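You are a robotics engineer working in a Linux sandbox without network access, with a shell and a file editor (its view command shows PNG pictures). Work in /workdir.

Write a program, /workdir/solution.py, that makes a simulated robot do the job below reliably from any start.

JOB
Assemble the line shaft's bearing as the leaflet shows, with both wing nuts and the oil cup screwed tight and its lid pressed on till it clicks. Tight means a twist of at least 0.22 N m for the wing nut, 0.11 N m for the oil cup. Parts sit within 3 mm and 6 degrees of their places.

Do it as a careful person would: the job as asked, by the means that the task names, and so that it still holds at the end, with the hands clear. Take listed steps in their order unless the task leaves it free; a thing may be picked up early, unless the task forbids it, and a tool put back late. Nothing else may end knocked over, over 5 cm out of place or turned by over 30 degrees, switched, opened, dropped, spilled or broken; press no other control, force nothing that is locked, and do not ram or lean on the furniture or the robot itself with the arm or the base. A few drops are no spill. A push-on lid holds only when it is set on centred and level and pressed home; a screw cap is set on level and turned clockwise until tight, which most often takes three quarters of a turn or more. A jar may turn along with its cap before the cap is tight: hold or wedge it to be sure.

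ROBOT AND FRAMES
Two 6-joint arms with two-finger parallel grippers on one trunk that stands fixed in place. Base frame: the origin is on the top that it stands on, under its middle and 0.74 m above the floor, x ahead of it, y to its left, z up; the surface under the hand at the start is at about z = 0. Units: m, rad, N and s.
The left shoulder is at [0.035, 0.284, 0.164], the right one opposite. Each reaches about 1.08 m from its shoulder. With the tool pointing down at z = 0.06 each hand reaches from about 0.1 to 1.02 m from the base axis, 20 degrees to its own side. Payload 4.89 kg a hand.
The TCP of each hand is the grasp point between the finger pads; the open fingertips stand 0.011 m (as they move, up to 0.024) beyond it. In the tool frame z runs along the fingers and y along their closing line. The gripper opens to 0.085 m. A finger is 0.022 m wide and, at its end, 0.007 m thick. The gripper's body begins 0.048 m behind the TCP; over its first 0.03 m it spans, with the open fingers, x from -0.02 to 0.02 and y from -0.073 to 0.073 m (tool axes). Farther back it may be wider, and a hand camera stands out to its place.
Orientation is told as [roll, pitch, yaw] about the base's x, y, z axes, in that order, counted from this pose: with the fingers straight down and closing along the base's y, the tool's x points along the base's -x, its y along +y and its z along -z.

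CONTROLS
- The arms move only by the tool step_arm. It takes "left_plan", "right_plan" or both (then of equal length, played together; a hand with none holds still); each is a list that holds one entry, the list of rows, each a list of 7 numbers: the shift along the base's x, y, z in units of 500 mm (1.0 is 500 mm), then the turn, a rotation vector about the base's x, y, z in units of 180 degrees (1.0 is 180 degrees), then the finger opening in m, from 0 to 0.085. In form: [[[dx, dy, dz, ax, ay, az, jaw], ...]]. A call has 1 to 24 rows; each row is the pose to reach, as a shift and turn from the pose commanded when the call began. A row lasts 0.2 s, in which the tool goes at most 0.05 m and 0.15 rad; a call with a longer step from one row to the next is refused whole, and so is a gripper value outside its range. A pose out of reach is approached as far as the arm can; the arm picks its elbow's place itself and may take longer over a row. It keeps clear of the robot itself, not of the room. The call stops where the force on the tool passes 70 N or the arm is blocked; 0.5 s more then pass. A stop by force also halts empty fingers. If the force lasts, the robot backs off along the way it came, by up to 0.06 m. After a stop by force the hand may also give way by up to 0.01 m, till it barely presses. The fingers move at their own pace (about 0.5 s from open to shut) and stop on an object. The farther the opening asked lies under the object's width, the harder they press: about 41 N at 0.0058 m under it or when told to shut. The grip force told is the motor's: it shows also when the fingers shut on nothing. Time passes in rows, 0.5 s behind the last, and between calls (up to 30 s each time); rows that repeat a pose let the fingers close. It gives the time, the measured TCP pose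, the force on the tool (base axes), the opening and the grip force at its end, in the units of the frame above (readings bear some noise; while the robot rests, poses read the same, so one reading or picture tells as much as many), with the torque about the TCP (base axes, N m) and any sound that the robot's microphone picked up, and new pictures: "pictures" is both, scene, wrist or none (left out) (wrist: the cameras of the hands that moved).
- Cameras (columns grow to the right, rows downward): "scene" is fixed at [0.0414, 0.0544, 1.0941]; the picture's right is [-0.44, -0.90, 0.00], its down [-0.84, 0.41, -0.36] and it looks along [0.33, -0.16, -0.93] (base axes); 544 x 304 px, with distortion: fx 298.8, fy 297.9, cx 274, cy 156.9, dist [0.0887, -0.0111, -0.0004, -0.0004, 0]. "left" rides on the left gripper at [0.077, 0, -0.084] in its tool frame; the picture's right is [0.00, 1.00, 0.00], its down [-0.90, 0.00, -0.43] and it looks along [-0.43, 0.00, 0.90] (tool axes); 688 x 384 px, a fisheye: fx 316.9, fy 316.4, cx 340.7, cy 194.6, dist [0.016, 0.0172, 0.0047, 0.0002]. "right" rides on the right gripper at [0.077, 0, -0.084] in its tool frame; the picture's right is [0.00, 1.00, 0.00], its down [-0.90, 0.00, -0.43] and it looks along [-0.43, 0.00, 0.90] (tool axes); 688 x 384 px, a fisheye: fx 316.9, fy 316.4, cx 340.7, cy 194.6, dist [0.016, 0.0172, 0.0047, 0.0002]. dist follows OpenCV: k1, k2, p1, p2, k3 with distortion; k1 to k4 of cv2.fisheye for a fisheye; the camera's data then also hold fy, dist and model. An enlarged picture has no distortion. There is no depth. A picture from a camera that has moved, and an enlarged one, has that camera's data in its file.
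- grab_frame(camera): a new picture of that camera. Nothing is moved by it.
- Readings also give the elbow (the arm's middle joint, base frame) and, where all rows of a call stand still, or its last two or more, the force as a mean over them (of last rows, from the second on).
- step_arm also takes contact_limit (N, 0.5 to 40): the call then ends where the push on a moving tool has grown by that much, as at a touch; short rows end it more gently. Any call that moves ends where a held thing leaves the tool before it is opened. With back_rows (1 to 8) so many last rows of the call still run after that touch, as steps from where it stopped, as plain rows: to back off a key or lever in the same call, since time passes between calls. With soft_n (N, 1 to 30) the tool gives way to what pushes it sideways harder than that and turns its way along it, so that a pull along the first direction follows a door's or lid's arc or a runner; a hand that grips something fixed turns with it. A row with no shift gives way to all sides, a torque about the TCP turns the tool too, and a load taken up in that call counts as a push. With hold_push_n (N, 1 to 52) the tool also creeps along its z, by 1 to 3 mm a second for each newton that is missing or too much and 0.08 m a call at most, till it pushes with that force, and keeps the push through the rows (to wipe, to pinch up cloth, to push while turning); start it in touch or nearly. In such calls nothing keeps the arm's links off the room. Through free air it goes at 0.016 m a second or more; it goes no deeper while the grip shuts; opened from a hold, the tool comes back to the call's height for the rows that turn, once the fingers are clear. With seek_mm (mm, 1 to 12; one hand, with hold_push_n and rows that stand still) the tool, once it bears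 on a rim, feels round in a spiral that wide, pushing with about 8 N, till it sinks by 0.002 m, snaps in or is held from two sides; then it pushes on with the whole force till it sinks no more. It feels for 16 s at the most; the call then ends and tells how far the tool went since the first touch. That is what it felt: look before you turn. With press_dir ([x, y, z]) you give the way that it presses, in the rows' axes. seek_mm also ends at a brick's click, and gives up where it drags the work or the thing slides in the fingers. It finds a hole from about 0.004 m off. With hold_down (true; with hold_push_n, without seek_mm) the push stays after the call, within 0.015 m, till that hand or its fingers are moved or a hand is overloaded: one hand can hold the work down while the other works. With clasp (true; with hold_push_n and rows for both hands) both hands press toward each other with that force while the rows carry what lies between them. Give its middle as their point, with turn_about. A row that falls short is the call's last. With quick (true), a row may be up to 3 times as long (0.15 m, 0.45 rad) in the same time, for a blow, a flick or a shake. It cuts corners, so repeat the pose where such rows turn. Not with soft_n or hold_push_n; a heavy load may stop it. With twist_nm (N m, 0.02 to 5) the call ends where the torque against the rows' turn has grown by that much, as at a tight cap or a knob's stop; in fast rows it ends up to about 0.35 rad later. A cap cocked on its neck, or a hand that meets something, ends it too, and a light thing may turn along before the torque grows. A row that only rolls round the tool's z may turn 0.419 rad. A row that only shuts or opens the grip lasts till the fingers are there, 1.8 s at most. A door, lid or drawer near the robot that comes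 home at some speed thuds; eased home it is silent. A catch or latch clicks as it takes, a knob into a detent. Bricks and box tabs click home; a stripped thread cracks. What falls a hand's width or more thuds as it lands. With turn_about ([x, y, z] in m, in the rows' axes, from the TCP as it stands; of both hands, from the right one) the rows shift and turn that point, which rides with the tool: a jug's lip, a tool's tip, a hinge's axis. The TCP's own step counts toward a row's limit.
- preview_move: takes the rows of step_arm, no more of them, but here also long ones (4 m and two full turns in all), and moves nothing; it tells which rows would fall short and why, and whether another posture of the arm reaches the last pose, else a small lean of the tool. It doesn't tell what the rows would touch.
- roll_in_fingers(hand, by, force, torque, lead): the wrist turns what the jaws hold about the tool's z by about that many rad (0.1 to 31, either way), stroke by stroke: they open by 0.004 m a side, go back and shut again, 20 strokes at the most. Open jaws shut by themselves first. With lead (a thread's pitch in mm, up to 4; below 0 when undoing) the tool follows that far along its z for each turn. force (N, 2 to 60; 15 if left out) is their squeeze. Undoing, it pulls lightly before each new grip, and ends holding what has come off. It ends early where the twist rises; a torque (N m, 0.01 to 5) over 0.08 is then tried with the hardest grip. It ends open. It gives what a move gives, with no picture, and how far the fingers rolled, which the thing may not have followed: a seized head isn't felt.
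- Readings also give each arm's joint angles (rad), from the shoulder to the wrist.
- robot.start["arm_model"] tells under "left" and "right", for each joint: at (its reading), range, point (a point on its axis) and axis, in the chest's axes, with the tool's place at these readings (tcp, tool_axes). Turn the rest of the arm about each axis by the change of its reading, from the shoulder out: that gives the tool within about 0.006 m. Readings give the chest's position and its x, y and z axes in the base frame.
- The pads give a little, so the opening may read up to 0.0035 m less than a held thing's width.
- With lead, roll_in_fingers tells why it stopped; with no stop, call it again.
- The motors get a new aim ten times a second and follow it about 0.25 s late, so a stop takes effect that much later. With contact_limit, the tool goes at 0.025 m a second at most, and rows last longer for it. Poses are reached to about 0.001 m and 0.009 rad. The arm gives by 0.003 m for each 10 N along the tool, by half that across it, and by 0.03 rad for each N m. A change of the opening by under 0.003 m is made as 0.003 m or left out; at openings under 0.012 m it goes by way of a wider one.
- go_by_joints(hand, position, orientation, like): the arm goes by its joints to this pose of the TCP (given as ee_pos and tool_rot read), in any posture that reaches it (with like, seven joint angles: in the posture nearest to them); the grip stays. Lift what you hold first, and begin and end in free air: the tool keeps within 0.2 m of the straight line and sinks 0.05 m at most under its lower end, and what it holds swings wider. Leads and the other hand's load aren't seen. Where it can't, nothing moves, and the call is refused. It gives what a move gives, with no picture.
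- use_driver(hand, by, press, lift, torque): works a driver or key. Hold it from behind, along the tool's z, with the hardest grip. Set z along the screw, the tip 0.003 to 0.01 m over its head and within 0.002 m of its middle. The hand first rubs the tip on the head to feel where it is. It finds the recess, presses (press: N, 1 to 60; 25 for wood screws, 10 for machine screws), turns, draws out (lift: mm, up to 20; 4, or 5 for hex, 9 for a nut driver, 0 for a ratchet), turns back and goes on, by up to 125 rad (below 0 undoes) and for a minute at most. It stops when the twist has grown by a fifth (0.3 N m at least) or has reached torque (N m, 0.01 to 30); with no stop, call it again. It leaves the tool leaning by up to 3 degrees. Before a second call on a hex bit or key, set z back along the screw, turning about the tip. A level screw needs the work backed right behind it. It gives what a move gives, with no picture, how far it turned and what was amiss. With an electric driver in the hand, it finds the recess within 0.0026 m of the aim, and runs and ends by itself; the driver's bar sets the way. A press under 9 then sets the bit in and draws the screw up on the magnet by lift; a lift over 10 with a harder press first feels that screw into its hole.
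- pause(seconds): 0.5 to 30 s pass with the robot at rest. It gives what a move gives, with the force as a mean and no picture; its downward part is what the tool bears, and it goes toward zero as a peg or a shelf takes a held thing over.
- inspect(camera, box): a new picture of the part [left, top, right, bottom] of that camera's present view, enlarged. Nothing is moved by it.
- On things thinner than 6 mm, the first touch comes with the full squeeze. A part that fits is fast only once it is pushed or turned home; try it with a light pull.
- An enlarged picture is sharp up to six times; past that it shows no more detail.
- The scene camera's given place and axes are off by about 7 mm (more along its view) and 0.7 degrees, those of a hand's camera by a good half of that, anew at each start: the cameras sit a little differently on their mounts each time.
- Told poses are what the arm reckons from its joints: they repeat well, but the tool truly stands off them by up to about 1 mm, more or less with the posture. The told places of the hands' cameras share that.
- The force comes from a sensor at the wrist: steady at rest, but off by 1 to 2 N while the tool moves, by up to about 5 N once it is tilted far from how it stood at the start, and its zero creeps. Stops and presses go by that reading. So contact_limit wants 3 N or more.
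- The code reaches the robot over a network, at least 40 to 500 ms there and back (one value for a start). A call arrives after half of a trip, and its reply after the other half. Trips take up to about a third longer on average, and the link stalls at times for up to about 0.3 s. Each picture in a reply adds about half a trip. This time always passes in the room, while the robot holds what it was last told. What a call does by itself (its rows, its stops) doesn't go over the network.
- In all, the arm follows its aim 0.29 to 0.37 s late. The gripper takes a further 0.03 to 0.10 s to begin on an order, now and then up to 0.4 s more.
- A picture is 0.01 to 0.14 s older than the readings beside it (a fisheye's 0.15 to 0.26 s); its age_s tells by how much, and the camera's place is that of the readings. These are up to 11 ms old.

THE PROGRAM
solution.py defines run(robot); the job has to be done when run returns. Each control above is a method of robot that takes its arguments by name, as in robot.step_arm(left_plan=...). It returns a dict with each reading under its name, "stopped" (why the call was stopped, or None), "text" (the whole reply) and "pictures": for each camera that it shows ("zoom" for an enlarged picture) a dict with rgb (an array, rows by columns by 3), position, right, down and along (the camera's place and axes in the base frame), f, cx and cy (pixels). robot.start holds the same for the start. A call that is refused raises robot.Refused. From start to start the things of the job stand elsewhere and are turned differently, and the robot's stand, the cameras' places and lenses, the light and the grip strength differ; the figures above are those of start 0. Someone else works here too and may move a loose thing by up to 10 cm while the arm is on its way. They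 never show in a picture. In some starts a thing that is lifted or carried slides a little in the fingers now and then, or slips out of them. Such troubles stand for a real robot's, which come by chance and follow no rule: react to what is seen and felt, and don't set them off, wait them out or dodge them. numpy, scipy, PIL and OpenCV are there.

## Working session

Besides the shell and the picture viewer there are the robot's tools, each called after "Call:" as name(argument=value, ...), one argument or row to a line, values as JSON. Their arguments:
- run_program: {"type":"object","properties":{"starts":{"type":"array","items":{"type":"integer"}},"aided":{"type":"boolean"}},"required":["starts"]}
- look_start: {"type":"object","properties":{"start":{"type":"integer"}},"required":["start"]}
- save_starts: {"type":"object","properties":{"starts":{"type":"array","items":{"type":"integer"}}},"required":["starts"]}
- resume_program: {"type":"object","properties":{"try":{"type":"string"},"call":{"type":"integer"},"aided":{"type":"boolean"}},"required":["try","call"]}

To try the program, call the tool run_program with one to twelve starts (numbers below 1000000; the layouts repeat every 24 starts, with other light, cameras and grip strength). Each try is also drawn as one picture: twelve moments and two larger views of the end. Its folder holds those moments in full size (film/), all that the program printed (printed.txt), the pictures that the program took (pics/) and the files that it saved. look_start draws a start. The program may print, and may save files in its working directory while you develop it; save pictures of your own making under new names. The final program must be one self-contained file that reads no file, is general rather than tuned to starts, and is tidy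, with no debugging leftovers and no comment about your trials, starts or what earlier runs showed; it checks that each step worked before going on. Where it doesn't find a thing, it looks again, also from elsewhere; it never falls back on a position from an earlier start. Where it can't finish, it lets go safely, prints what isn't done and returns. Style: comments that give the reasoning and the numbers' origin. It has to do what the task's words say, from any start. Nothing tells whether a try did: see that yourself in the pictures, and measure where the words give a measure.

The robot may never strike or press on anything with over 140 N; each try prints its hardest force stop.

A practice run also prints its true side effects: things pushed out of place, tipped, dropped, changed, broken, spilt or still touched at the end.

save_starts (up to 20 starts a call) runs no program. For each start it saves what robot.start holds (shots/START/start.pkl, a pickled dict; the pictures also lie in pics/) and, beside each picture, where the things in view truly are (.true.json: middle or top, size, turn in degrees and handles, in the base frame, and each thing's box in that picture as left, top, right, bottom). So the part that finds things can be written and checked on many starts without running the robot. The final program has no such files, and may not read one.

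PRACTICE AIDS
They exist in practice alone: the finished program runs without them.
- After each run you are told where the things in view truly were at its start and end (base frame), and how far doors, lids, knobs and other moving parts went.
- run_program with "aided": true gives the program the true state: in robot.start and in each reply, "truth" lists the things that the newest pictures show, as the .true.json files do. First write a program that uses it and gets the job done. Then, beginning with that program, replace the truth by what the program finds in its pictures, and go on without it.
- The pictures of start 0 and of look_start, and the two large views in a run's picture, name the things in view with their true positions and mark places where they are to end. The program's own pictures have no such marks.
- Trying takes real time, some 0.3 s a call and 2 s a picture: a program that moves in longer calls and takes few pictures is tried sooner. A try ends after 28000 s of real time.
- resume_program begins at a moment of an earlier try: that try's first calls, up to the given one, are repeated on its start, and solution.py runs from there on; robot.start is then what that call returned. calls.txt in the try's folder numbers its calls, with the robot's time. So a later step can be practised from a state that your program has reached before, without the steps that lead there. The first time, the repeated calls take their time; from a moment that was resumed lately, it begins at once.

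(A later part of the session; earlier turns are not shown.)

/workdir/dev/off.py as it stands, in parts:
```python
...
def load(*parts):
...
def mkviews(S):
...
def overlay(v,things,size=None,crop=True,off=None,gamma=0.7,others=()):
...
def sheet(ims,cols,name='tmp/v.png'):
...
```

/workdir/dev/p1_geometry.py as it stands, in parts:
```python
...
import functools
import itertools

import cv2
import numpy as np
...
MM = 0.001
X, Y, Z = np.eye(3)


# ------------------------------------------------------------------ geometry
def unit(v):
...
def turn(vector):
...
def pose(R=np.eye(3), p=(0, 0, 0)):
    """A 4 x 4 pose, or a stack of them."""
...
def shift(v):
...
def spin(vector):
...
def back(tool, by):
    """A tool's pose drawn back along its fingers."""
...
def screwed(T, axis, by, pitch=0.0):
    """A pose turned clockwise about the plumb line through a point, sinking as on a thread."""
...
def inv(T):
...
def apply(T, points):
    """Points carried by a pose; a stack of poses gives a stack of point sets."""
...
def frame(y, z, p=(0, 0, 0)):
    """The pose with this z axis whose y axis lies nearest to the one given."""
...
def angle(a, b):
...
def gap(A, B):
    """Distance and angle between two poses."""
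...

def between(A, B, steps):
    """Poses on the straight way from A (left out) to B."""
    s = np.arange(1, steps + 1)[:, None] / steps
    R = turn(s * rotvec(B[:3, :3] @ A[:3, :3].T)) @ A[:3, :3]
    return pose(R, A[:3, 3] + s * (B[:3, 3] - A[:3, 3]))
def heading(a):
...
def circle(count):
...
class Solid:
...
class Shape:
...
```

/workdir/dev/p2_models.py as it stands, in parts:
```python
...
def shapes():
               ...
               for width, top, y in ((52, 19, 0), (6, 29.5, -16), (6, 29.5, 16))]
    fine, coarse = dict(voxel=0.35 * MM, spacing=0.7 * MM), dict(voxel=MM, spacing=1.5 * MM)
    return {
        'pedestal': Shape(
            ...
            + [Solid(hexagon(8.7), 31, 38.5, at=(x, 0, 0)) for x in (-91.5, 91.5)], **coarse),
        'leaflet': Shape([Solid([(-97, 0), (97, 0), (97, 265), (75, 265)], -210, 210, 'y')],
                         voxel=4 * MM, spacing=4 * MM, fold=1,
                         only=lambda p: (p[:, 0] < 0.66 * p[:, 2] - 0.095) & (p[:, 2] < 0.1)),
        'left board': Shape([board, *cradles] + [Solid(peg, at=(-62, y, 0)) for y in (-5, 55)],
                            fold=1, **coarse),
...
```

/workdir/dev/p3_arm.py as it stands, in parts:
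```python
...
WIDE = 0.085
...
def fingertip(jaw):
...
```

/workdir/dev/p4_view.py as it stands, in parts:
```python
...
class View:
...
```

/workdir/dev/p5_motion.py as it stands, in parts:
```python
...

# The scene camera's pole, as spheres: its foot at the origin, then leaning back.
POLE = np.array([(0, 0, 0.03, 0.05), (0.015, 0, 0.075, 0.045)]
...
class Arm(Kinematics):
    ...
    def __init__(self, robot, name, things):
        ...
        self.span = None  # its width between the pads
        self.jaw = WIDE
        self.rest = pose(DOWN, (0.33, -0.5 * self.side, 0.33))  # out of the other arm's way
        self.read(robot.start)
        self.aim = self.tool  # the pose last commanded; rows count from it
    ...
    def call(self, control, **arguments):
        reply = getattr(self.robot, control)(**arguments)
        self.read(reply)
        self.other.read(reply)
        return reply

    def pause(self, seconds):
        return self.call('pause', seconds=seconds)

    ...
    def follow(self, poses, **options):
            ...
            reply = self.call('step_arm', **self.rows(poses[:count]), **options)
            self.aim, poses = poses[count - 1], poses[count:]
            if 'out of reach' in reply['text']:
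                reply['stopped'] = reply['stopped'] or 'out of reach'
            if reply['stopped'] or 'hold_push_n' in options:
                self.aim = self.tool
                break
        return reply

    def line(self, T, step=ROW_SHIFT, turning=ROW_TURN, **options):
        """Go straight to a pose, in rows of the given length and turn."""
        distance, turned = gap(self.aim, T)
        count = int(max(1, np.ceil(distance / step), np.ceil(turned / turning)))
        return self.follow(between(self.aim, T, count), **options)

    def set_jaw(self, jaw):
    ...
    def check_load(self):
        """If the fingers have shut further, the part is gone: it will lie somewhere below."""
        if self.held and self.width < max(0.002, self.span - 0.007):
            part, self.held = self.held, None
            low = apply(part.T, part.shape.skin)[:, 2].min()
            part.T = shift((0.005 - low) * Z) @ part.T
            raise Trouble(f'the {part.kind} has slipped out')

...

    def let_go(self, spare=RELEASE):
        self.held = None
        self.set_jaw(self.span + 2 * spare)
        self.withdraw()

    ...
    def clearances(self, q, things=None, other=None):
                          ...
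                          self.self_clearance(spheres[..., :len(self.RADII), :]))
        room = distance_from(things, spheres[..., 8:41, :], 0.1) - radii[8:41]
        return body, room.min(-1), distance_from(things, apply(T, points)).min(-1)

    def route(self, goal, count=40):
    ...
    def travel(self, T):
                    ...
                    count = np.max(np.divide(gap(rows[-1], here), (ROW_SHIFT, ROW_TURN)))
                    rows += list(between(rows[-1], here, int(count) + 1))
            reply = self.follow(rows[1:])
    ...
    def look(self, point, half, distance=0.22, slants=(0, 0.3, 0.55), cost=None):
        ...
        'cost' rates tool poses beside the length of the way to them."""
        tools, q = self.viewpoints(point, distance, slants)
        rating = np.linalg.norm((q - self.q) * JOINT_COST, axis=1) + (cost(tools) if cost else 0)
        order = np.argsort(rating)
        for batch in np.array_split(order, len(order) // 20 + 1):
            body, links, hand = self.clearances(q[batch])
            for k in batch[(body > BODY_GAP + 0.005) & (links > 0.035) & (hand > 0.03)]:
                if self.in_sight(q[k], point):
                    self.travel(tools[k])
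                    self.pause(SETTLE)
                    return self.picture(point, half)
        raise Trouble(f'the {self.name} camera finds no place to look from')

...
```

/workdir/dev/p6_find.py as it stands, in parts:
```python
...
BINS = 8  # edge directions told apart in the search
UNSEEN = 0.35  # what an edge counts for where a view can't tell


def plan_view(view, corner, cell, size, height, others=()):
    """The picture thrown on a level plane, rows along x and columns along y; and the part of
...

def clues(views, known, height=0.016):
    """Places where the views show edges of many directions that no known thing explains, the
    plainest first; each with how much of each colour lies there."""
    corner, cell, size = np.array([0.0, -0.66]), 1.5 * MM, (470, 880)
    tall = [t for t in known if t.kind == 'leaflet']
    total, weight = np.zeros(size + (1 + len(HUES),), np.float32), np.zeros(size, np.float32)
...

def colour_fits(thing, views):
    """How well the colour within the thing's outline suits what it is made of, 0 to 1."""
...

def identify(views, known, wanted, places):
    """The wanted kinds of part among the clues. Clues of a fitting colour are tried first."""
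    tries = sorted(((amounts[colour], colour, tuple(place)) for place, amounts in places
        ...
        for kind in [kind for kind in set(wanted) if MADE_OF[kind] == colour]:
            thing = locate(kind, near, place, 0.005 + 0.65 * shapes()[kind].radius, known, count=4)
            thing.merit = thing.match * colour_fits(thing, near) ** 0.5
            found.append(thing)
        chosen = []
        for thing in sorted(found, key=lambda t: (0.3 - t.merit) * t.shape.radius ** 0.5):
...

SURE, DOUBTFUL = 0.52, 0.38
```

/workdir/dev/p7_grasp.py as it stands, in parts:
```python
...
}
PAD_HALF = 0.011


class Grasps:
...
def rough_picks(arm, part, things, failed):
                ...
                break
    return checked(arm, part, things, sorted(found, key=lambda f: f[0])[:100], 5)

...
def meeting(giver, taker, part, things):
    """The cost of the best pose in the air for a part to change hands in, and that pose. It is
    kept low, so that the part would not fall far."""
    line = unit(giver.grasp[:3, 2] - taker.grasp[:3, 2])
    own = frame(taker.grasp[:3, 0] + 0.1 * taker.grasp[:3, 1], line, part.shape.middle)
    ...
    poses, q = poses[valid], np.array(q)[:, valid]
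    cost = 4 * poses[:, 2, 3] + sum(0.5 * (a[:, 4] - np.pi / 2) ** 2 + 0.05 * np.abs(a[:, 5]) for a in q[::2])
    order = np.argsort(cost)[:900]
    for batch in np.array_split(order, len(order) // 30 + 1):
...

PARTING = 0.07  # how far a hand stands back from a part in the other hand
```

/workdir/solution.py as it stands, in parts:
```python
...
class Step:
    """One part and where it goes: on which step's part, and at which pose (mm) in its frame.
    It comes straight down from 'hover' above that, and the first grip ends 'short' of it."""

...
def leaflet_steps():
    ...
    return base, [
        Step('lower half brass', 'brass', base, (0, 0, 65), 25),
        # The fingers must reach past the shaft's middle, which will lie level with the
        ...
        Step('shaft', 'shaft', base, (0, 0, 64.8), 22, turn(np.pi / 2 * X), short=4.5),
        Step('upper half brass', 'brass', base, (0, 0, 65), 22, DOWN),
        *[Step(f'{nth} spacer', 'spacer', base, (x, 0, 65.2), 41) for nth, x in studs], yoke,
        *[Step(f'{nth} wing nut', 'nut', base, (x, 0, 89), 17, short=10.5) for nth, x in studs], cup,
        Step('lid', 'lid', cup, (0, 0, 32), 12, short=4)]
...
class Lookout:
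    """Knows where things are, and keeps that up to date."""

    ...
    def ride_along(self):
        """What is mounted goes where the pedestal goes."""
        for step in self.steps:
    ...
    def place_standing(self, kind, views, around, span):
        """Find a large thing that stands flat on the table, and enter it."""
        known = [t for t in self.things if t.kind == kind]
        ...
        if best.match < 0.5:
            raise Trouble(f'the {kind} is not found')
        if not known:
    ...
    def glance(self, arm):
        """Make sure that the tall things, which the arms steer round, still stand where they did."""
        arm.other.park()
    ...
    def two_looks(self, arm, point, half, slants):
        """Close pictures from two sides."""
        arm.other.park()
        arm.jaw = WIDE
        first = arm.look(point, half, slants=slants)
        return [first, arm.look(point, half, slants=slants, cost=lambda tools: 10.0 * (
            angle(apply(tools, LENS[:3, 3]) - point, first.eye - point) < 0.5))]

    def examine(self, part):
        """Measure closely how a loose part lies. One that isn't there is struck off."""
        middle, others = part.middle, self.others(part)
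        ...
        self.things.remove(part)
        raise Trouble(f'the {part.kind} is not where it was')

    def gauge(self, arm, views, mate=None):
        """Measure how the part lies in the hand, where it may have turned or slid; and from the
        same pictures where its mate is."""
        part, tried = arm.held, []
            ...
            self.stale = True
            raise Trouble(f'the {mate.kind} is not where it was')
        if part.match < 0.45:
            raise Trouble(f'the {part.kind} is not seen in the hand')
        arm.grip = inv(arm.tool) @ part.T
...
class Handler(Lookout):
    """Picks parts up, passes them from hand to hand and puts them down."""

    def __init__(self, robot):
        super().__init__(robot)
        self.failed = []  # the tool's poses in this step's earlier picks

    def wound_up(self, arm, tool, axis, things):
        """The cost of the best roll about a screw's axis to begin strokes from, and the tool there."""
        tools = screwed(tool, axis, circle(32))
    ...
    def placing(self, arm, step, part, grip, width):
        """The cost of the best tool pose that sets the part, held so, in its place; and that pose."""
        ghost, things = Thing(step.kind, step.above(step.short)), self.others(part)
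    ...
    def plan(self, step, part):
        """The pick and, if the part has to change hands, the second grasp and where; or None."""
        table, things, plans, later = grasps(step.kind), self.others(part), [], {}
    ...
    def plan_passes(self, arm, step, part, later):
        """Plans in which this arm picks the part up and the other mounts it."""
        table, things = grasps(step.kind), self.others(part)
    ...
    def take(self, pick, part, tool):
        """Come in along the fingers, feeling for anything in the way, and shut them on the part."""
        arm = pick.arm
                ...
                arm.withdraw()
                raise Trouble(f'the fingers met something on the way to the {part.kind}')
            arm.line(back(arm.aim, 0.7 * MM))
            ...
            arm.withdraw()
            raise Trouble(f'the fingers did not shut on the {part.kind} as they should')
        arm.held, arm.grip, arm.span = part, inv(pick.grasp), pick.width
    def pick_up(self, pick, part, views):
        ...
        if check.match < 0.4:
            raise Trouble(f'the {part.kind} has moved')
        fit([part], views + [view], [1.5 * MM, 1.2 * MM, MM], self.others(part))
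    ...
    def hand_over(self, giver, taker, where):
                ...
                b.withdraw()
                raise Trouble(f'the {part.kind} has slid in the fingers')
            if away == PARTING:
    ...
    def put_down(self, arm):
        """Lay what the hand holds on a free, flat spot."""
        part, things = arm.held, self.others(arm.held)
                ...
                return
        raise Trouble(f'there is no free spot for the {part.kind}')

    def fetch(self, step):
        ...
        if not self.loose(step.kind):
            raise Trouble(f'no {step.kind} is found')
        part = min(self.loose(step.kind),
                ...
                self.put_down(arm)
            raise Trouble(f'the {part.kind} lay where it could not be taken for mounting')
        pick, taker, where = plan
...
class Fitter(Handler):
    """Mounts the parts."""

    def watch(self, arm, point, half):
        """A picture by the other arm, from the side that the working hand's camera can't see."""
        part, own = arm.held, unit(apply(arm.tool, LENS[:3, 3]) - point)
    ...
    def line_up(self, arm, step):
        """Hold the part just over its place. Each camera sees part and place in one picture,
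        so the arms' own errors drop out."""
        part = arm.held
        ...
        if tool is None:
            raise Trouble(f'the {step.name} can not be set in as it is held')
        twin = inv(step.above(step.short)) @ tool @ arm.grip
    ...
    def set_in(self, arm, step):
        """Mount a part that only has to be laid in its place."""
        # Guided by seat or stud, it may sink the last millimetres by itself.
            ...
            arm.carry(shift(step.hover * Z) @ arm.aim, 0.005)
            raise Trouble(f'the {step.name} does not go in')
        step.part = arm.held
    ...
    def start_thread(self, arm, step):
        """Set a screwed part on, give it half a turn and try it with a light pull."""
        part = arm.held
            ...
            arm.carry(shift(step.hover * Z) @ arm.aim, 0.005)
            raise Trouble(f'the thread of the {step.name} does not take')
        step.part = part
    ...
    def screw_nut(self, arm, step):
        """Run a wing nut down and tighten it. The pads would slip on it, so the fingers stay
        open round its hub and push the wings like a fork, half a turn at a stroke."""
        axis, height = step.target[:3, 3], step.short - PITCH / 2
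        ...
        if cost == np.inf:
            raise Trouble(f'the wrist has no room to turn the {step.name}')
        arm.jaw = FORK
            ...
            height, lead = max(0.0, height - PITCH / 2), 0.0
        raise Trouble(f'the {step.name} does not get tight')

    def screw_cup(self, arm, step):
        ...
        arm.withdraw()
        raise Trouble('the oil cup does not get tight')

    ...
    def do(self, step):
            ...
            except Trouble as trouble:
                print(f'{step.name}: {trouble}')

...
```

```bash
cd /workdir; cp -r dev dev_023; python - <<'E'
import re
def sub(f,a,b,n=1):
    s=open(f).read(); assert s.count(a)>=1,(f,a); open(f,'w').write(s.replace(a,b) if n==0 else s.replace(a,b,n))
p1,p5='dev/p1_geometry.py','dev/p5_motion.py'
sub(p1,'''def between(A, B, steps):
    """Poses on the straight way from A (left out) to B."""
    s = np.arange(1, steps + 1)[:, None] / steps
''','''def shares(steps):
    """Even steps from 0, which is left out, to 1."""
    steps = max(1, int(np.ceil(steps)))
    return np.arange(1, steps + 1) / steps


def between(A, B, share):
    """The poses at such shares of the straight way from A to B."""
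    s = np.asarray(share)[..., None]
''')
sub(p5,'''        reply = getattr(self.robot, control)(**arguments)
        self.read(reply)
''','''        try:
            reply = getattr(self.robot, control)(**arguments)
        except self.robot.Refused as refusal:
            raise Trouble(f'the robot refused: {refusal}') from None
        self.heard += re.findall('heard: (.*)', reply['text'])
        self.read(reply)
''')
sub(p1,'import itertools\n','import itertools\nimport re\n')
sub(p5,'''        self.jaw = WIDE
        self.rest''','''        self.jaw = WIDE
        self.heard = []
        self.rest''')
sub(p5,'''            self.aim, poses = poses[count - 1], poses[count:]
            if 'out of reach' in reply['text']:
                reply['stopped'] = reply['stopped'] or 'out of reach'
            if reply['stopped'] or 'hold_push_n' in options:
                self.aim = self.tool
                break
        return reply
''','''            start, self.aim, poses = self.aim, poses[count - 1], poses[count:]
            reply['stopped'] = reply['stopped'] or 'out of reach' * ('out of reach' in reply['text'])
            # After a touch the robot aims at where it got to on the line; after other stops,
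            # at where it stands.
            if "row's line" in reply['stopped']:
                way, gone = (self.aim - start)[:3, 3], (self.tool - start)[:3, 3]
                self.aim = between(start, self.aim, gone @ way / (way @ way + 1e-12))
                break
            if reply['stopped'] or 'hold_push_n' in options:
                self.aim = self.tool
                break
        return reply
''')
sub(p5,'''    def line(self, T, step=ROW_SHIFT, turning=ROW_TURN, **options):
        """Go straight to a pose, in rows of the given length and turn."""
        distance, turned = gap(self.aim, T)
        count = int(max(1, np.ceil(distance / step), np.ceil(turned / turning)))
        return self.follow(between(self.aim, T, count), **options)
''','''    def line(self, T, step=ROW_SHIFT, **options):
        """Go straight to a pose, in rows of the given length."""
        count = np.max(np.divide(gap(self.aim, T), (step, ROW_TURN)))
        return self.follow(between(self.aim, T, shares(count)), **options)

    def arrive(self, T):
        """Go straight to a pose in free air, and make up for what the arm stays short of it."""
        self.line(T, 0.01)
        self.follow([self.aim] * 2)
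        if gap(self.tool, T)[0] > MM:
            self.aim = self.tool
            self.line(T, 0.01)
''')
sub(p5,'''        """If the fingers have shut further, the part is gone: it will lie somewhere below."""
        if self.held and self.width < max(0.002, self.span - 0.007):
            part, self.held = self.held, None
            low = apply(part.T, part.shape.skin)[:, 2].min()
            part.T = shift((0.005 - low) * Z) @ part.T
            raise''','''        """If the fingers have shut further, the part is gone. It is first looked for straight below."""
        if self.held and self.width < max(0.002, self.span - 0.007):
            part, self.held = self.held, None
            below = shift(np.arange(0, 0.5, 0.002)[:, None] * -Z) @ part.T
            room = distance_from([t for t in self.things if t is not part], apply(below, part.shape.skin))
            part.T = below[np.argmax(room.min(1) < -0.002)]
            raise''')
sub(p5,'''        room = distance_from(things, spheres[..., 8:41, :], 0.1) - radii[8:41]
        return body, room.min(-1), distance_from(things, apply(T, points)).min(-1)
''','''        links = np.minimum((distance_from(things, spheres[..., 8:41, :], 0.1) - radii[8:41]).min(-1),
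                           (distance_from_unseen(things, spheres[..., 26:42, :]) - radii[26:42]).min(-1))
        return body, links, distance_from(things, apply(T, points)).min(-1)
''')
sub(p5,'''# The scene camera's pole''','''def distance_from_unseen(things, points):
    """Distance of points from the room that isn't surveyed: behind the leaflet, and where the
    table ends 0.3 m beyond the boards' middles. Furniture there is taken to be 0.2 m high."""
    inside = 0.75 - points[..., 0]
    for board in [t for t in things if 'board' in t.kind]:
        inside = np.minimum(inside, 0.3 + np.sign(board.middle[1]) * (board.middle[1] - points[..., 1]))
    return np.maximum(inside, points[..., 2] - 0.2)


# The scene camera's pole''')
sub(p5,'''                    rows += list(between(rows[-1], here, int(count) + 1))''','''                    rows += list(between(rows[-1], here, shares(count)))''')
sub(p5,'''        tools, q = self.viewpoints(point, distance, slants)
        rating = np.linalg.norm((q - self.q) * JOINT_COST, axis=1) + (cost(tools) if cost else 0)
        order = np.argsort(rating)
        for batch in np.array_split(order, len(order) // 20 + 1):
            body, links, hand = self.clearances(q[batch])
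            for k in batch[(body > BODY_GAP + 0.005) & (links > 0.035) & (hand > 0.03)]:
                if self.in_sight(q[k], point):
                    self.travel(tools[k])
                    self.pause(SETTLE)
                    return self.picture(point, half)
''','''        for away, leaning in ((distance, slants), (1.4 * distance, (0, 0.3, 0.6, 0.9))):
            tools, q = self.viewpoints(point, away, leaning)
            order = np.argsort(np.linalg.norm((q - self.q) * JOINT_COST, axis=1) + (cost(tools) if cost else 0))
            for batch in np.array_split(order, len(order) // 20 + 1):
                body, links, hand = self.clearances(q[batch])
                for k in batch[(body > BODY_GAP + 0.005) & (links > 0.035) & (hand > 0.03)]:
                    if self.in_sight(q[k], point):
                        self.travel(tools[k])
                        self.pause(SETTLE)
                        return self.picture(point, half)
''')
E
cat > tmp/gl.py <<'E'
exec(open('dev/fake.py').read())
for r in (101,103,106,110):
    S=pickle.load(open(f'runs/023_start{r}/shots.pkl','rb'))
    log=open(f'runs/023_start{r}/log.txt').read().split('\n')
    ns=[int(log[i-1].split()[0]) for i,l in enumerate(log) if 'glance' in l]
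    for z in [z for z in S if z['n'] in (ns[0],ns[-1])]:
        (v,),arms=mkviews([z]); v.arm.mount=z['mount']; th=[Thing(k,T) for k,T in z['things']]
        for kind in ('leaflet','pedestal'):
            t0=[t for t in th if t.kind==kind][0]; out=[]
            for d in [0*X]+[s*a*t0.T[:3,k] for k in (0,1) for a in (0.02,0.05,0.1) for s in (1,-1)]:
                t=Thing(kind,shift(d)@t0.T,STEADY); fit([t],[v],np.array([6,5,4,3,3])*MM,[o for o in th if o.kind in MADE_OF],wobble=MM); out.append(round(float(t.match),2))
            print(r,kind,out)
E
python tmp/gl.py
```

```text
101 leaflet [0.97, 0.11, 0.31, 0.18, 0.3, 0.59, 0.05, 0.97, 0.85, 0.79, 0.57, 0.6, 0.51]
101 pedestal [0.75, 0.49, 0.48, 0.41, 0.38, 0.33, 0.32, 0.22, 0.23, 0.23, 0.19, 0.14, 0.21]
101 leaflet [0.96, 0.09, 0.3, 0.21, 0.31, 0.75, 0.03, 0.91, 0.89, 0.75, 0.7, 0.55, 0.74]
101 pedestal [0.75, 0.44, 0.44, 0.43, 0.37, 0.3, 0.26, 0.29, 0.26, 0.24, 0.22, 0.11, 0.17]
103 leaflet [0.96, 0.12, 0.46, 0.2, 0.1, 0.59, 0.06, 0.96, 0.82, 0.94, 0.75, 0.62, 0.55]
103 pedestal [0.8, 0.52, 0.48, 0.36, 0.37, 0.33, 0.33, 0.25, 0.26, 0.23, 0.18, 0.1, 0.18]
103 leaflet [0.9, 0.12, 0.36, 0.14, 0.1, 0.47, 0.06, 0.92, 0.84, 0.82, 0.65, 0.62, 0.79]
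103 pedestal [0.69, 0.4, 0.41, 0.32, 0.33, 0.26, 0.32, 0.3, 0.24, 0.28, 0.22, 0.11, 0.17]
106 leaflet [0.96, 0.13, 0.18, 0.24, 0.18, 0.64, 0.05, 0.95, 0.84, 0.85, 0.59, 0.74, 0.49]
106 pedestal [0.76, 0.44, 0.47, 0.35, 0.35, 0.34, 0.31, 0.24, 0.22, 0.2, 0.24, 0.14, 0.1]
106 leaflet [0.97, 0.22, 0.22, 0.19, 0.2, 0.67, 0.05, 0.97, 0.84, 0.94, 0.58, 0.8, 0.51]
106 pedestal [0.71, 0.38, 0.47, 0.34, 0.4, 0.24, 0.31, 0.26, 0.28, 0.26, 0.23, 0.15, 0.19]
110 leaflet [0.94, 0.18, 0.33, 0.22, 0.21, 0.65, 0.06, 0.95, 0.77, 0.94, 0.72, 0.68, 0.55]
110 pedestal [0.77, 0.48, 0.49, 0.35, 0.37, 0.34, 0.31, 0.22, 0.25, 0.19, 0.23, 0.15, 0.13]
110 leaflet [0.95, 0.12, 0.26, 0.15, 0.2, 0.46, 0.05, 0.91, 0.83, 0.86, 0.64, 0.55, 0.61]
110 pedestal [0.74, 0.43, 0.48, 0.36, 0.39, 0.27, 0.34, 0.27, 0.3, 0.24, 0.23, 0.15, 0.15]
```

```bash
cd /workdir; cat > tmp/gl2.py <<'E'
exec(open('dev/fake.py').read()); ims=[]
full=Shape([Solid([(-97, 0), (97, 0), (97, 265), (75, 265)], -210, 210, 'y')],voxel=4 * MM, spacing=4 * MM, fold=1)
for r in (101,103,106,110):
    S=pickle.load(open(f'runs/023_start{r}/shots.pkl','rb'))
    log=open(f'runs/023_start{r}/log.txt').read().split('\n')
    ns=[int(log[i-1].split()[0]) for i,l in enumerate(log) if 'glance' in l]
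    z=[z for z in S if z['n']==ns[0]][0]
    (v,),arms=mkviews([z]); v.arm.mount=z['mount']; th=[Thing(k,T) for k,T in z['things']]
    l=[t for t in th if t.kind=='leaflet'][0]; tr=[t for t in z['truth'] if t['name']=='bearing leaflet'][0]
    print(r,l.middle,np.degrees(np.arctan2(l.T[1,0],l.T[0,0])),tr['centre'],tr['yaw'])
    l.shape=full
    ims.append(overlay(v,[l],560,crop=False))
sheet(ims,2)
E
python tmp/gl2.py
```

```text
101 [ 0.53676756 -0.07393669  0.13329031] 2.772743884360492 [0.535, -0.076, 0.133] -87.0
103 [0.58279451 0.05404111 0.1330754 ] 3.1634049197650604 [0.581, 0.056, 0.133] -87.0
106 [ 0.53808241 -0.02136801  0.1331546 ] -8.644685732344497 [0.535, -0.024, 0.133] -99.0
110 [ 0.57394348 -0.05943507  0.13287184] -0.5029493525833654 [0.572, -0.061, 0.133] -90.0
```

View /workdir/tmp/v.png

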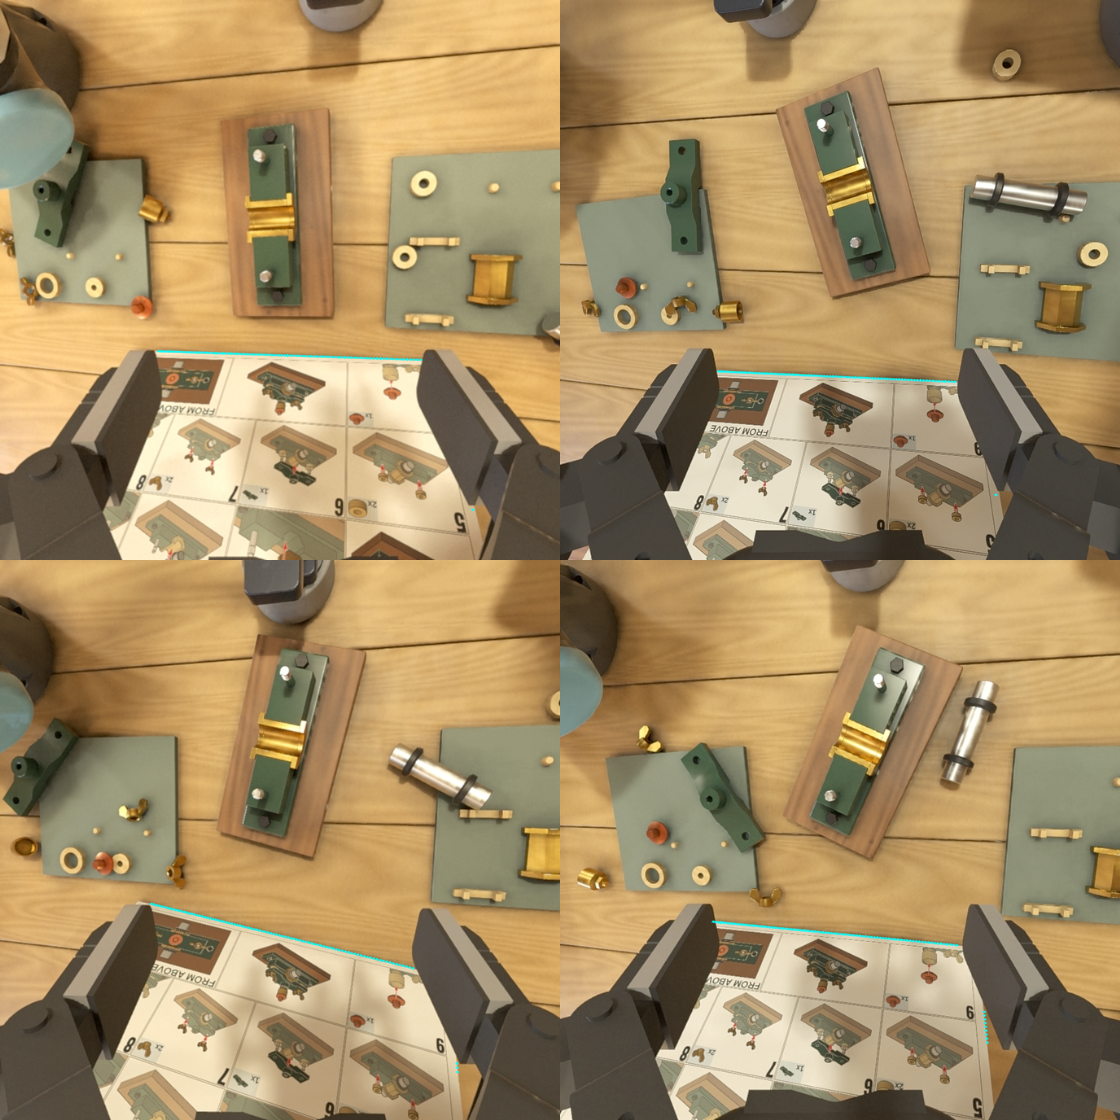

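```bash
cd /workdir; python - <<'E'
s=open('dev/p2_models.py').read()
a="only=lambda p: (p[:, 0] < 0.66 * p[:, 2] - 0.095) & (p[:, 2] < 0.1)),"
assert a in s
s=s.replace(a,"only=lambda p: (p[:, 0] < 0.66 * p[:, 2] - 0.095) & (p[:, 2] < 0.1) & (abs(p[:, 1]) > 0.1)),")
open('dev/p2_models.py','w').write(s)
E
cat > tmp/lf.py <<'E'
exec(open('dev/fake.py').read())
for f in RUNS+sorted(glob.glob('runs/023_*/shots.pkl')):
    S=pickle.load(open(f,'rb'))
    S=[z for z in S if z.get('tag','wide')=='wide' and z['hand']=='left'][:4]
    V,arms=mkviews(S); F=Fitter(NS(start=pickle.load(open('shots/0/start.pkl','rb'))))
    tr=[t for z in S for t in z['truth'] or [] if t['name']=='bearing leaflet'][-1]; t0=time.time()
    try:
        l=F.place_standing('leaflet',V,(0.56,0),0.24)
        print(f[5:18],np.round((l.middle-tr['centre'])*1000),round(np.degrees(np.arctan2(l.T[1,0],l.T[0,0]))-tr['yaw']-90,1),round(l.match,2),round(time.time()-t0,1))
    except Trouble as e: print(f,e)
E
python tmp/lf.py
```

```text
009_start108/ [ 0. -3. -0.] -0.3 0.86 2.1
009_start109/ [ 2.  3. -0.] 1.2 0.86 0.4
010_start101/ [11.  4. -0.] 1.8 0.8 0.4
010_start103/ [-0. -1. -0.] 0.2 0.86 0.4
010_start106/ [ 3.  2. -0.] -0.4 0.86 0.3
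010_start107/ [-4.  5. -0.] -0.2 0.81 0.3
010_start110/ [-29. 131.  -0.] -92.4 0.6 0.4
010_start113/ [ 3. -4. -0.] -0.5 0.86 0.3
runs/010_start117/shots.pkl the leaflet is not found
010_start118/ [ 3.  3. -0.] 0.7 0.92 0.4
010_start97/s [ 1.  0. -0.] 0.1 0.89 0.3
010_start99/s [ 6.  6. -1.] 2.8 0.72 0.3
023_start101/ [12.  4. -0.] 1.9 0.82 0.4
023_start103/ [-0. -0. -0.] 0.2 0.85 0.4
023_start106/ [ 3.  2. -0.] -0.4 0.85 0.3
023_start110/ [-29. 131.  -0.] -92.4 0.59 0.3
```

```bash
cd /workdir; python - <<'E'
s=open('dev/p2_models.py').read()
i=s.index("        'leaflet': Shape("); j=s.index("        'left board'")
s=s[:i]+"""        'leaflet': Shape([easel], only=low_front, **rough),
        # Only its corners tell whether it has been moved sideways.
        'leaflet corners': Shape([easel], only=lambda p: low_front(p) & (abs(p[:, 1]) > 0.17), **rough),
"""+s[j:]
s=s.replace("""    fine, coarse = dict(voxel=0.35 * MM, spacing=0.7 * MM), dict(voxel=MM, spacing=1.5 * MM)
""","""    easel = Solid([(-97, 0), (97, 0), (97, 265), (75, 265)], -210, 210, 'y')
    fine, coarse = dict(voxel=0.35 * MM, spacing=0.7 * MM), dict(voxel=MM, spacing=1.5 * MM)
    rough = dict(voxel=4 * MM, spacing=4 * MM, fold=1)

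    def low_front(points):
        return (points[:, 0] < 0.66 * points[:, 2] - 0.095) & (points[:, 2] < 0.1)

""")
open('dev/p2_models.py','w').write(s)

s=open('dev/p6_find.py').read()
a=s[s.index("def clues("):s.index("def colour_fits")]
b=a.replace('''def clues(views, known, height=0.016):
    """Places where the views show edges of many directions that no known thing explains, the
    plainest first; each with how much of each colour lies there."""
    corner, cell, size = np.array([0.0, -0.66]), 1.5 * MM, (470, 880)
''','''def clues(views, known, floor, low, high):
    """Places in a rectangle where the views show edges of many directions that no known thing
    explains, just above a floor; each with how much of each colour lies there."""
    corner, cell, height = np.array(low), 1.5 * MM, floor + MIDDLE_HEIGHT
    size = tuple(np.rint((high - corner) / cell).astype(int).tolist())
''')
assert a!=b
s=s.replace(a,b)
s=s.replace("""locate(kind, near, place, 0.005 + 0.65 * shapes()[kind].radius, known, count=4)""","""locate(kind, near, place, 0.005 + 0.65 * shapes()[kind].radius, known,
                           place[2] - MIDDLE_HEIGHT, 4)""")
s=s.replace("def identify(views, known, wanted, places):\n    \"\"\"The wanted kinds of part among the clues. Clues of a fitting colour are tried first.\"\"\"",
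"def identify(views, known, wanted, places, phantoms):\n    \"\"\"The wanted kinds of part among the clues. Clues of a fitting colour are tried first.\n    'phantoms' are earlier finds that a close look did not bear out.\"\"\"")
s=s.replace("""            found.append(thing)
        chosen = []""","""            if thing.merit > SURE or all(np.linalg.norm(t.middle - thing.middle) > 0.02 for t in phantoms):
                found.append(thing)
        chosen = []""")
s=s.replace("\n\nSURE, DOUBTFUL = 0.52, 0.38\n","")
s=s.replace("UNSEEN = 0.35  # what an edge counts for where a view can't tell\n","""UNSEEN = 0.35  # what an edge counts for where a view can't tell
SURE, DOUBTFUL = 0.52, 0.38  # merits in wide pictures: beyond doubt, and worth a closer look
MIDDLE_HEIGHT = 0.011  # a lying part's middle is about so far above what it lies on
""")
open('dev/p6_find.py','w').write(s.rstrip('\n')+'\n')

s=open('dev/p7_grasp.py').read()
s=s.replace("""    cost = 4 * poses[:, 2, 3] + sum(0.5 * (a[:, 4] - np.pi / 2) ** 2 + 0.05 * np.abs(a[:, 5]) for a in q[::2])
""","""    middles = apply(poses, part.shape.middle)
    cost = (4 * middles[:, 2] + np.linalg.norm(middles - part.middle, axis=1)
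            + 0.5 * (distance_from(things, middles * (1, 1, 0) + 0.04 * Z) < 0.03)
            + sum(0.5 * (a[:, 4] - np.pi / 2) ** 2 + 0.05 * np.abs(a[:, 5]) for a in q[::2]))
""")
s=s.replace("""It is
    kept low, so that the part would not fall far.""","""It is
    kept low, near and over a free spot, in case the part falls.""")
s=s.replace("\n\n\nPARTING = 0.07  # how far a hand stands back from a part in the other hand","\n").replace("PAD_HALF = 0.011\n","PAD_HALF = 0.011\nPARTING = 0.07  # how far a hand stands back from a part in the other hand\n")
open('dev/p7_grasp.py','w').write(s.rstrip('\n')+'\n')
E
cat > dev/p8_job.py <<'E'


# ------------------------------------------------------------------ the steps

class Step:
    """One part and where it goes: on which step's part, and at which pose (mm) in its frame.
    It comes straight down from 'hover' above that, and the first grip ends 'short' of it."""

    def __init__(self, name, kind, on, place, hover, attitude=np.eye(3), short=0):
        self.name, self.kind, self.on = name, kind, on
        self.place = pose(attitude, np.array(place) * MM)
        self.hover, self.short = hover * MM, short * MM
        self.part, self.done = None, False

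    @property
    def target(self):
        return self.on.part.T @ self.place

    def above(self, height):
        return shift(height * Z) @ self.target

    def misfit(self, part):
        """How far a part is beside and above the place, and how far it is turned out of it."""
        off = part.middle - apply(self.target, part.shape.middle)
        if self.kind in TIGHT:  # a screwed part may end at any turn
            turned = angle(part.T[:3, 2], Z)
        else:
            turned = min(gap(part.T, T)[1] for T in self.target @ part.shape.twins(120))
        return np.linalg.norm(off[:2]), off[2], turned

    def begun(self, part):
        """Whether a part sits on the place, even if it is not yet screwed or pressed home."""
        beside, above, turned = self.misfit(part)
        return beside < 0.003 and -0.003 < above < self.short + 0.003 and turned < np.radians(8)

    def home(self, part):
        """Within the task's 3 mm and 6 degrees, less a margin for what the cameras may miss."""
        beside, above, turned = self.misfit(part)
        return np.hypot(beside, above) < 0.0024 and turned < np.radians(5)


def leaflet_steps():
    """The pedestal and the leaflet's steps, in its order. The heights are those of the stacked
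    parts; nuts, cup and lid stop short where their thread or rim first touches."""
    base = Step('pedestal', 'pedestal', None, (0, 0, 0), 0)
    yoke = Step('yoke', 'yoke', base, (0, 0, 77.4), 29)
    cup = Step('oil cup', 'cup', yoke, (0, 0, 33.4), 10, short=4.2)
    studs = (('first', -60), ('second', 60))
    return base, [
        Step('lower half brass', 'brass', base, (0, 0, 65.2), 25),
        # The fingers must reach past the shaft's middle, which will lie level with the
        # brass's top. So it is let go just above its groove.
        Step('shaft', 'shaft', base, (0, 0, 64.8), 22, turn(np.pi / 2 * X), short=4.5),
        Step('upper half brass', 'brass', base, (0, 0, 65.5), 22, DOWN),
        *[Step(f'{nth} spacer', 'spacer', base, (x, 0, 66), 40) for nth, x in studs],
        yoke,
        *[Step(f'{nth} wing nut', 'nut', base, (x, 0, 89.8), 16, short=9.3) for nth, x in studs],
        cup,
        Step('lid', 'lid', cup, (0, 0, 32.5), 11, short=3.2)]


TIGHT = {'nut': 0.22, 'cup': 0.11}  # N m, from the task


# ------------------------------------------------------------------- looking

FLAT = (1e-3, 1e-3, 0.2, 0.03, 0.03, 3e-4)  # the leeway of what stands flat on the table,
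STEADY = (1e-3, 1e-3, 0.01, 0.002, 0.002, 3e-4)  # of that once it has been measured,
SEATED = (0.01, 0.01, 0.02, 0.0015, 0.0015, 0.001)  # and of a mounted part
# A thing that is where it is believed to be matches by 0.65 to 0.95, a wrong one by about 0.3.
CLEAR, FAIR = 0.52, 0.42
LEDGES = (0.025, 0.036, 0.066, 0.089)  # heights on the assembly that a part may fall on


class Lookout:
    """Knows where things are, and keeps that up to date."""

    def __init__(self, robot):
        self.things, self.phantoms = [], []
        self.arms = left, right = [Arm(robot, name, self.things) for name in ('left', 'right')]
        left.other, right.other = right, left
        self.base, self.steps = leaflet_steps()
        self.surveys, self.stale = 0, True

    def others(self, thing):
        return [t for t in self.things if t is not thing]

    def assembly(self):
        return [s.part for s in (self.base, *self.steps) if s.part]

    def loose(self, kind):
        return [t for t in self.things if t.kind == kind and t not in self.assembly()]

    def missing(self):
        """The kinds of part that are still needed and not found."""
        needed = collections.Counter(s.kind for s in self.steps)
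        return list((needed - collections.Counter(t.kind for t in self.things)).elements())

    def nearest_arm(self, thing):
        return min(self.arms, key=lambda a: np.linalg.norm(a.base - thing.middle))

    def ride_along(self):
        """What is mounted goes where the pedestal goes."""
        for step in self.steps:
            if step.done:
                twins = spin(circle(120)[:, None] * Z) if step.kind in TIGHT else step.part.shape.twins(60)
                step.part.T = min(step.target @ twins, key=lambda T: gap(T, step.part.T)[1])

    def confirm(self, kind, T, view, reach, others):
        """How well a thing still shows where it is believed to be."""
        check = Thing(kind, T, (0.02, 0.02, 0.02, reach, reach, MM))
        fit([check], [view], reach * np.array([2, 1.5, 1, 1]), others)
        return check.match

    def aim_camera(self, arm, eye, at, yaw, half):
        arm.jaw = WIDE
        arm.travel(frame(heading(np.array(yaw)), at - eye, eye) @ inv(LENS))
        arm.pause(SETTLE)
        return arm.picture(at, half)

    def overview(self, arm, stations):
        """Wide pictures from above everything on the table. The stations (eye, middle of the
        picture, yaw) are given for the left arm. Each new survey looks from somewhere else."""
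        views, mirror = [], np.array([1, -arm.side, 1])
        aside = 0.05 * heading(np.array(2.1 * self.surveys)) * bool(self.surveys)
        arm.other.park()
        for eye, at, yaw in stations:
            with contextlib.suppress(Trouble):
                views.append(self.aim_camera(arm, (np.r_[eye, 0.42] + aside) * mirror,
                                             (np.r_[at, 0] + aside) * mirror, -arm.side * yaw, 1.0))
        return views

    def place_standing(self, kind, views, around, span):
        """Find a large thing that stands flat on the table, and enter it."""
        known = [t for t in self.things if t.kind == kind]
        poses = search(kind, views, np.array(around), span, floor=0, count=4) + [t.T for t in known]
        found = [Thing(kind, shift(-T[2, 3] * Z) @ T, FLAT) for T in poses]
        for thing in found:
            # The cameras may sit some millimetres off their given places.
            fit([thing], views, np.array([20, 16, 12, 10, 8, 6, 4, 3, 3]) * MM, wobble=3 * MM)
        best = max(found, key=lambda t: t.match)
        if best.match < CLEAR:
            raise Trouble(f'the {kind} is not found')
        if not known:
            self.things.append(best)
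            return best
        known[0].T = min(best.T @ best.shape.twins(), key=lambda T: gap(T, known[0].T)[1])
        known[0].leeway = FLAT
        return known[0]

    def measure_pedestal(self, views):
        """Fit the pedestal closely and, while it is bare, the cameras' true mounts with it."""
        pedestal, bare = self.base.part, len(self.assembly()) == 1
        mounts = [arm.mount for arm in self.arms]
        fit([pedestal], views, np.array([12, 10, 8, 6, 5, 4, 3, 3, 2, 2, 1.5, 1.5, 1.2, 1.2, 1.2]) * MM,
            self.assembly(), calibrate=bare)
        self.ride_along()
        if (len({v.arm for v in views}) < 2 or min(
                self.confirm('pedestal', pedestal.T, v, 1.5 * MM, self.assembly()[1:]) for v in views) < CLEAR):
            for arm, mount in zip(self.arms, mounts):
                arm.mount = mount
            raise Trouble('the pictures of the pedestal do not agree')

    def find_parts(self, views, floors, low, high):
        """Enter those of the missing parts that the views show in a rectangle."""
        feet = [(arm.base[:2], 0.085) for arm in self.arms] + [((0, 0), 0.11)]
        places = [clue for floor in floors for clue in clues(views, self.things, floor, low, high)
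                  if all(np.linalg.norm(clue[0][:2] - at) > radius for at, radius in feet)]
        self.things += identify(views, self.things, self.missing(), places, self.phantoms)

    def survey(self):
        """Find everything on the table."""
        wide, near = [], []
        try:
            for arm in self.arms:
                views = self.overview(arm, [((0.28, 0.40), (0.30, 0.38), 0), ((0.40, 0.30), (0.33, 0.31), -1.57),
                                            ((0.34, 0.04), (0.31, 0.06), -2.4), ((0.22, 0.12), (0.36, 0.12), 0.3)])
                if not wide:
                    self.base.part = self.place_standing('pedestal', views[-2:], (0.3, 0), 0.22)
                    self.ride_along()
                    self.place_standing('leaflet', views, (0.56, 0), 0.24)
                self.place_standing(arm.name + ' board', views, (0.3, -0.28 * arm.side), 0.2)
                middle = self.base.part.middle
                for sight, yaw in (((0.5, 0, -1), 0), ((0, 0, -1), 1.4), ((0, -0.8, -1), -1.57)):
                    eye = middle - 0.28 * unit(sight) * (1, -arm.side, 1)
                    with contextlib.suppress(Trouble):
                        near.append(self.aim_camera(arm, eye, middle, -arm.side * yaw, 0.135))
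                wide += views
        finally:
            self.surveys += 1
        self.measure_pedestal(near)
        standing = [t for t in self.things if t.kind not in MADE_OF]
        fit([t for t in standing if t is not self.base.part], wide, np.array([10, 8, 6, 4, 3, 3]) * MM)
        for thing in standing:
            thing.leeway = STEADY
        self.things[:] = standing + self.assembly()[1:]
        self.find_parts(wide, [0.005], (0, -0.66), (0.7, 0.66))
        # What is still missing may have fallen on the pedestal, or rolled away.
        if self.missing():
            middle = self.base.part.middle[:2]
            self.find_parts(near, (0.005, *LEDGES), middle - 0.15, middle + 0.15)
        for arm in self.arms:
            if self.missing():
                far = self.overview(arm, [((0.5, 0.42), (0.62, 0.4), 0), ((0.6, 0.34), (0.62, 0.42), 1.0),
                                          ((0.32, 0.46), (0.12, 0.5), -1.57), ((0.3, 0.1), (0.08, 0.14), -2.4)])
                self.find_parts(wide + far, [0.005], (-0.1, -0.72), (0.9, 0.72))
        self.stale = False

    def glance(self, arm):
        """Make sure that the tall things, which the arms steer round, still stand where they did."""
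        arm.other.park()
        pedestal, leaflet = self.base.part, self.loose('leaflet')[0]
        # The fingers fill the picture's far part, so it is aimed just past the leaflet's foot.
        at = apply(leaflet.T, -0.085 * X)
        view = self.aim_camera(arm, np.array([at[0] - 0.15, at[1] - 0.03 * arm.side, 0.48]), at, 0.0, 1.0)
        self.stale = (self.confirm('pedestal', pedestal.T, view, 3 * MM, self.assembly()[1:]) < CLEAR
                      or self.confirm('leaflet corners', leaflet.T, view, 4 * MM, self.assembly()) < CLEAR)

    def two_looks(self, arm, point, half, slants):
        """Close pictures from two sides."""
        arm.other.park()
        arm.jaw = WIDE
        first = arm.look(point, half, slants=slants)
        return [first, arm.look(point, half, slants=slants, cost=lambda tools: 10.0 * (
            angle(apply(tools, LENS[:3, 3]) - point, first.eye - point) < 0.5))]

    def examine(self, part):
        """Measure closely how a loose part lies. One that isn't there is struck off."""
        middle, others = part.middle, self.others(part)
        floor = max(0.005, apply(part.T, part.shape.skin)[:, 2].min())
        self.things.remove(part)
        self.stale = True
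        views = self.two_looks(self.nearest_arm(part), middle, part.shape.radius + 0.03, (0, 0.3, 0.55))
        for span in (0.014, 0.035):
            seen = locate(part.kind, views, middle, span, others, floor)
            if seen.match > CLEAR and not any(overlap(seen, t) for t in others):
                part.T, part.leeway, self.stale = seen.T, seen.leeway, False
                self.things.append(part)
                # Where a board's edge runs matters to a millimetre if the fingers pass by it.
                beside = [t for t in others if 'board' in t.kind and t.distance(part.middle) < 0.04]
                fit([part, *beside], views, np.array([3, 2, 1.5, 1.2, 1, 1]) * MM, self.things)
                return views
        self.phantoms.append(part)
        raise Trouble(f'the {part.kind} is not where it was')

    def gauge(self, arm, views, mate=None):
        """Measure how the part lies in the hand, where it may have turned or slid; and from the
        same pictures where its mate is."""
        part, tried = arm.held, []
        arm.check_load()
        pad = shift((fingertip(arm.span) - 0.006) * Z)
        moves = [np.eye(4)] + [move(by * sign) for move, by in (
            (spin, 0.15 * Y), (shift, 0.004 * Z), (shift, 0.005 * X), (spin, 0.25 * Z), (spin, 0.35 * Y),
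            (shift, 0.008 * Z)) for sign in (1, -1)]
        for move in moves:
            tried.append(Thing(part.kind, arm.tool @ pad @ move @ inv(pad) @ arm.grip))
            fit(tried[-1:], views, np.array([4, 3, 2.5, 2, 1.5, 1.2]) * MM, self.others(part))
            if tried[-1].match > 0.7:
                break
        part.T = max(tried, key=lambda t: t.match).T
        fit([part] + [mate] * bool(mate), views, np.array([3, 2.5, 2, 1.5, 1.2, 0.9, 0.9]) * MM, self.things)
        if mate and mate.match < FAIR:
            self.stale = True
            raise Trouble(f'the {mate.kind} is not where it was')
        if part.match < FAIR:
            raise Trouble(f'the {part.kind} is not seen in the hand')
        arm.grip = inv(arm.tool) @ part.T

    def inspect(self, arm, step):
        """Measure how the step's part sits on its mate. One that is not on its place at all
        counts as loose again."""
        part, mate = step.part, step.on.part
        views = self.two_looks(arm, part.middle, max(part.shape.radius + 0.02, 0.05), (0.55, 0.8))
        turns = circle(24)[:24 // part.shape.fold] if step.kind in TIGHT else [0]
        twin = min(part.shape.twins(), key=lambda T: gap(step.target @ T, part.T)[1])
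        tried = [Thing(step.kind, step.above(up) @ twin @ spin(a * Z))
                 for up in np.arange(0, step.short + 0.0051, 0.005) for a in turns]
        for thing in tried:
            fit([thing], views, np.array([5, 4, 3, 2, 1.5, 1.2]) * MM, self.others(part))
        best = max(tried, key=lambda t: t.match)
        part.T, part.leeway = best.T, best.leeway
        fit([part, mate], views, np.array([2.5, 2, 1.5, 1.2, 1, 1]) * MM, self.things)
        if mate.match < FAIR:
            self.stale = True
            raise Trouble(f'the {mate.kind} is not where it was')
        if part.match < FAIR or not step.begun(part):
            step.part = None
            raise Trouble(f'the {step.name} is not on its place')


# ------------------------------------------------------------------- handling

FIRM = 0.014  # asked for so much less than a thing's width, the jaws give their full force
FORK = 0.024  # the opening at which the fingers straddle a nut's hub
SLACK = 0.7  # how far they then turn before their edges meet its wings
SWEEP = np.pi + SLACK + 0.4  # the wrist's turn for one stroke and for tightening at its end


class Handler(Lookout):
    """Picks parts up, passes them from hand to hand and puts them down."""

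    def __init__(self, robot):
        super().__init__(robot)
        self.tried = []  # the tool's poses in this step's earlier picks

    def wound_up(self, arm, tool, axis, things):
        """The cost of the best roll about a screw's axis to begin strokes from, and the tool there."""
        tools = screwed(tool, axis, circle(32))
        q = arm.solve(tools)
        valid = ~np.isnan(q).any(1)
        room = np.full(32, -1.0)
        body, links, _ = arm.clearances(q[valid], things, arm.other.solve(arm.other.rest))
        room[valid] = np.minimum(body, links - 0.01)
        strokes = (np.arange(32)[:, None] + np.arange(int(SWEEP / circle(32)[1]) + 2)) % 32
        rolls, room = q[strokes, 5], room[strokes].min(1)
        cost = 40 * np.maximum(0, 0.03 - room) + 0.1 * np.abs(rolls).max(1)
        cost = np.where((room > 0) & (np.abs(np.diff(rolls)) < 1).all(1), cost, np.inf)
        return cost.min(), tools[cost.argmin()]

    def placing(self, arm, step, part, grip, width):
        """The cost of the best tool pose that sets the part, held so, in its place; and that pose."""
        ghost, things = Thing(step.kind, step.above(step.short)), self.others(part)
        tools = ghost.T @ part.shape.twins() @ inv(grip)
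        if step.kind in TIGHT:
            ways = [self.wound_up(arm, tools[0], ghost.T[:3, 3], things)]
        else:
            # The camera should face away from the other arm, which watches from the far side.
            ways = zip(0.1 * np.abs(arm.solve(tools)[:, 5]) + 0.4 * (1 + arm.side * tools[:, 1, 0]), tools)
        found = [(np.inf, None)]
        for cost, tool in sorted((way for way in ways if way[0] < np.inf), key=first):
            ghost.T = tool @ grip
            cost += rate_closely(arm, tool, width, RELEASE, things, ghost)
            if cost < np.inf and not np.isnan(arm.solve(shift((step.hover + 0.05) * Z) @ tool)).any():
                found.append((cost, tool))
            if len(found) > 3:
                break
        return min(found, key=first)

    def plan(self, step, part):
        """The pick and, if the part has to change hands, the second grasp and where; or None."""
        table, things, plans, later = grasps(step.kind), self.others(part), [], {}
        for arm in self.arms:
            cost = rate_roughly(arm, step.kind, step.above(step.short), things, RELEASE).min(0)
            # What is turned or pressed home has to be held along its axis.
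            later[arm] = np.where(table.axial | (step.kind not in (*TIGHT, 'lid')), cost, np.inf)
            far = 3 * np.linalg.norm(arm.base - part.middle)
            for pick in picks(arm, part, things, self.tried, later[arm] - np.minimum(table.cost, 9), 5):
                cost = pick.cost + far + self.placing(arm, step, part, inv(pick.grasp), pick.width)[0]
                plans.append((cost, pick, None, None))
        # No hand-over is cheaper than this, so a direct plan below it ends the search.
        if min(map(first, plans), default=np.inf) > 6.5:
            near = self.nearest_arm(part)
            plans += (self.plan_passes(near, step, part, later[near.other])
                      or self.plan_passes(near.other, step, part, later[near]))
        best = min(plans, key=first, default=[np.inf])
        return best[1:] if best[0] < np.inf else None

    def plan_passes(self, arm, step, part, later):
        """Plans in which this arm picks the part up and the other mounts it."""
        table, things = grasps(step.kind), self.others(part)
        takers = []
        for _, w, v in best_ways(later[None], 5):
            cost = later[w, v] + self.placing(arm.other, step, part, inv(table.tools[0, w, v]), table.width[w])[0]
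            takers += [Pick(cost, arm.other, T, table.width[w], SPARES[1])
                       for T in table.tools[:, w, v] if cost < np.inf]
        if not takers:
            return []

        def crowding(spread):
            """The hands need a right angle between them, and are best at about 125 degrees."""
            return np.where(spread > 1.4, 0.5 * (spread - 2.2) ** 2, np.inf)

        spreads = angle(table.tools[:, :, :1, None, :3, 2], np.array([t.grasp[:3, 2] for t in takers]))
        pairs, plans = [], []
        for giver in picks(arm, part, things, self.tried, crowding(spreads).min(-1), 16):
            for taker in takers:
                cost = giver.cost + taker.cost + crowding(angle(giver.grasp[:3, 2], taker.grasp[:3, 2]))
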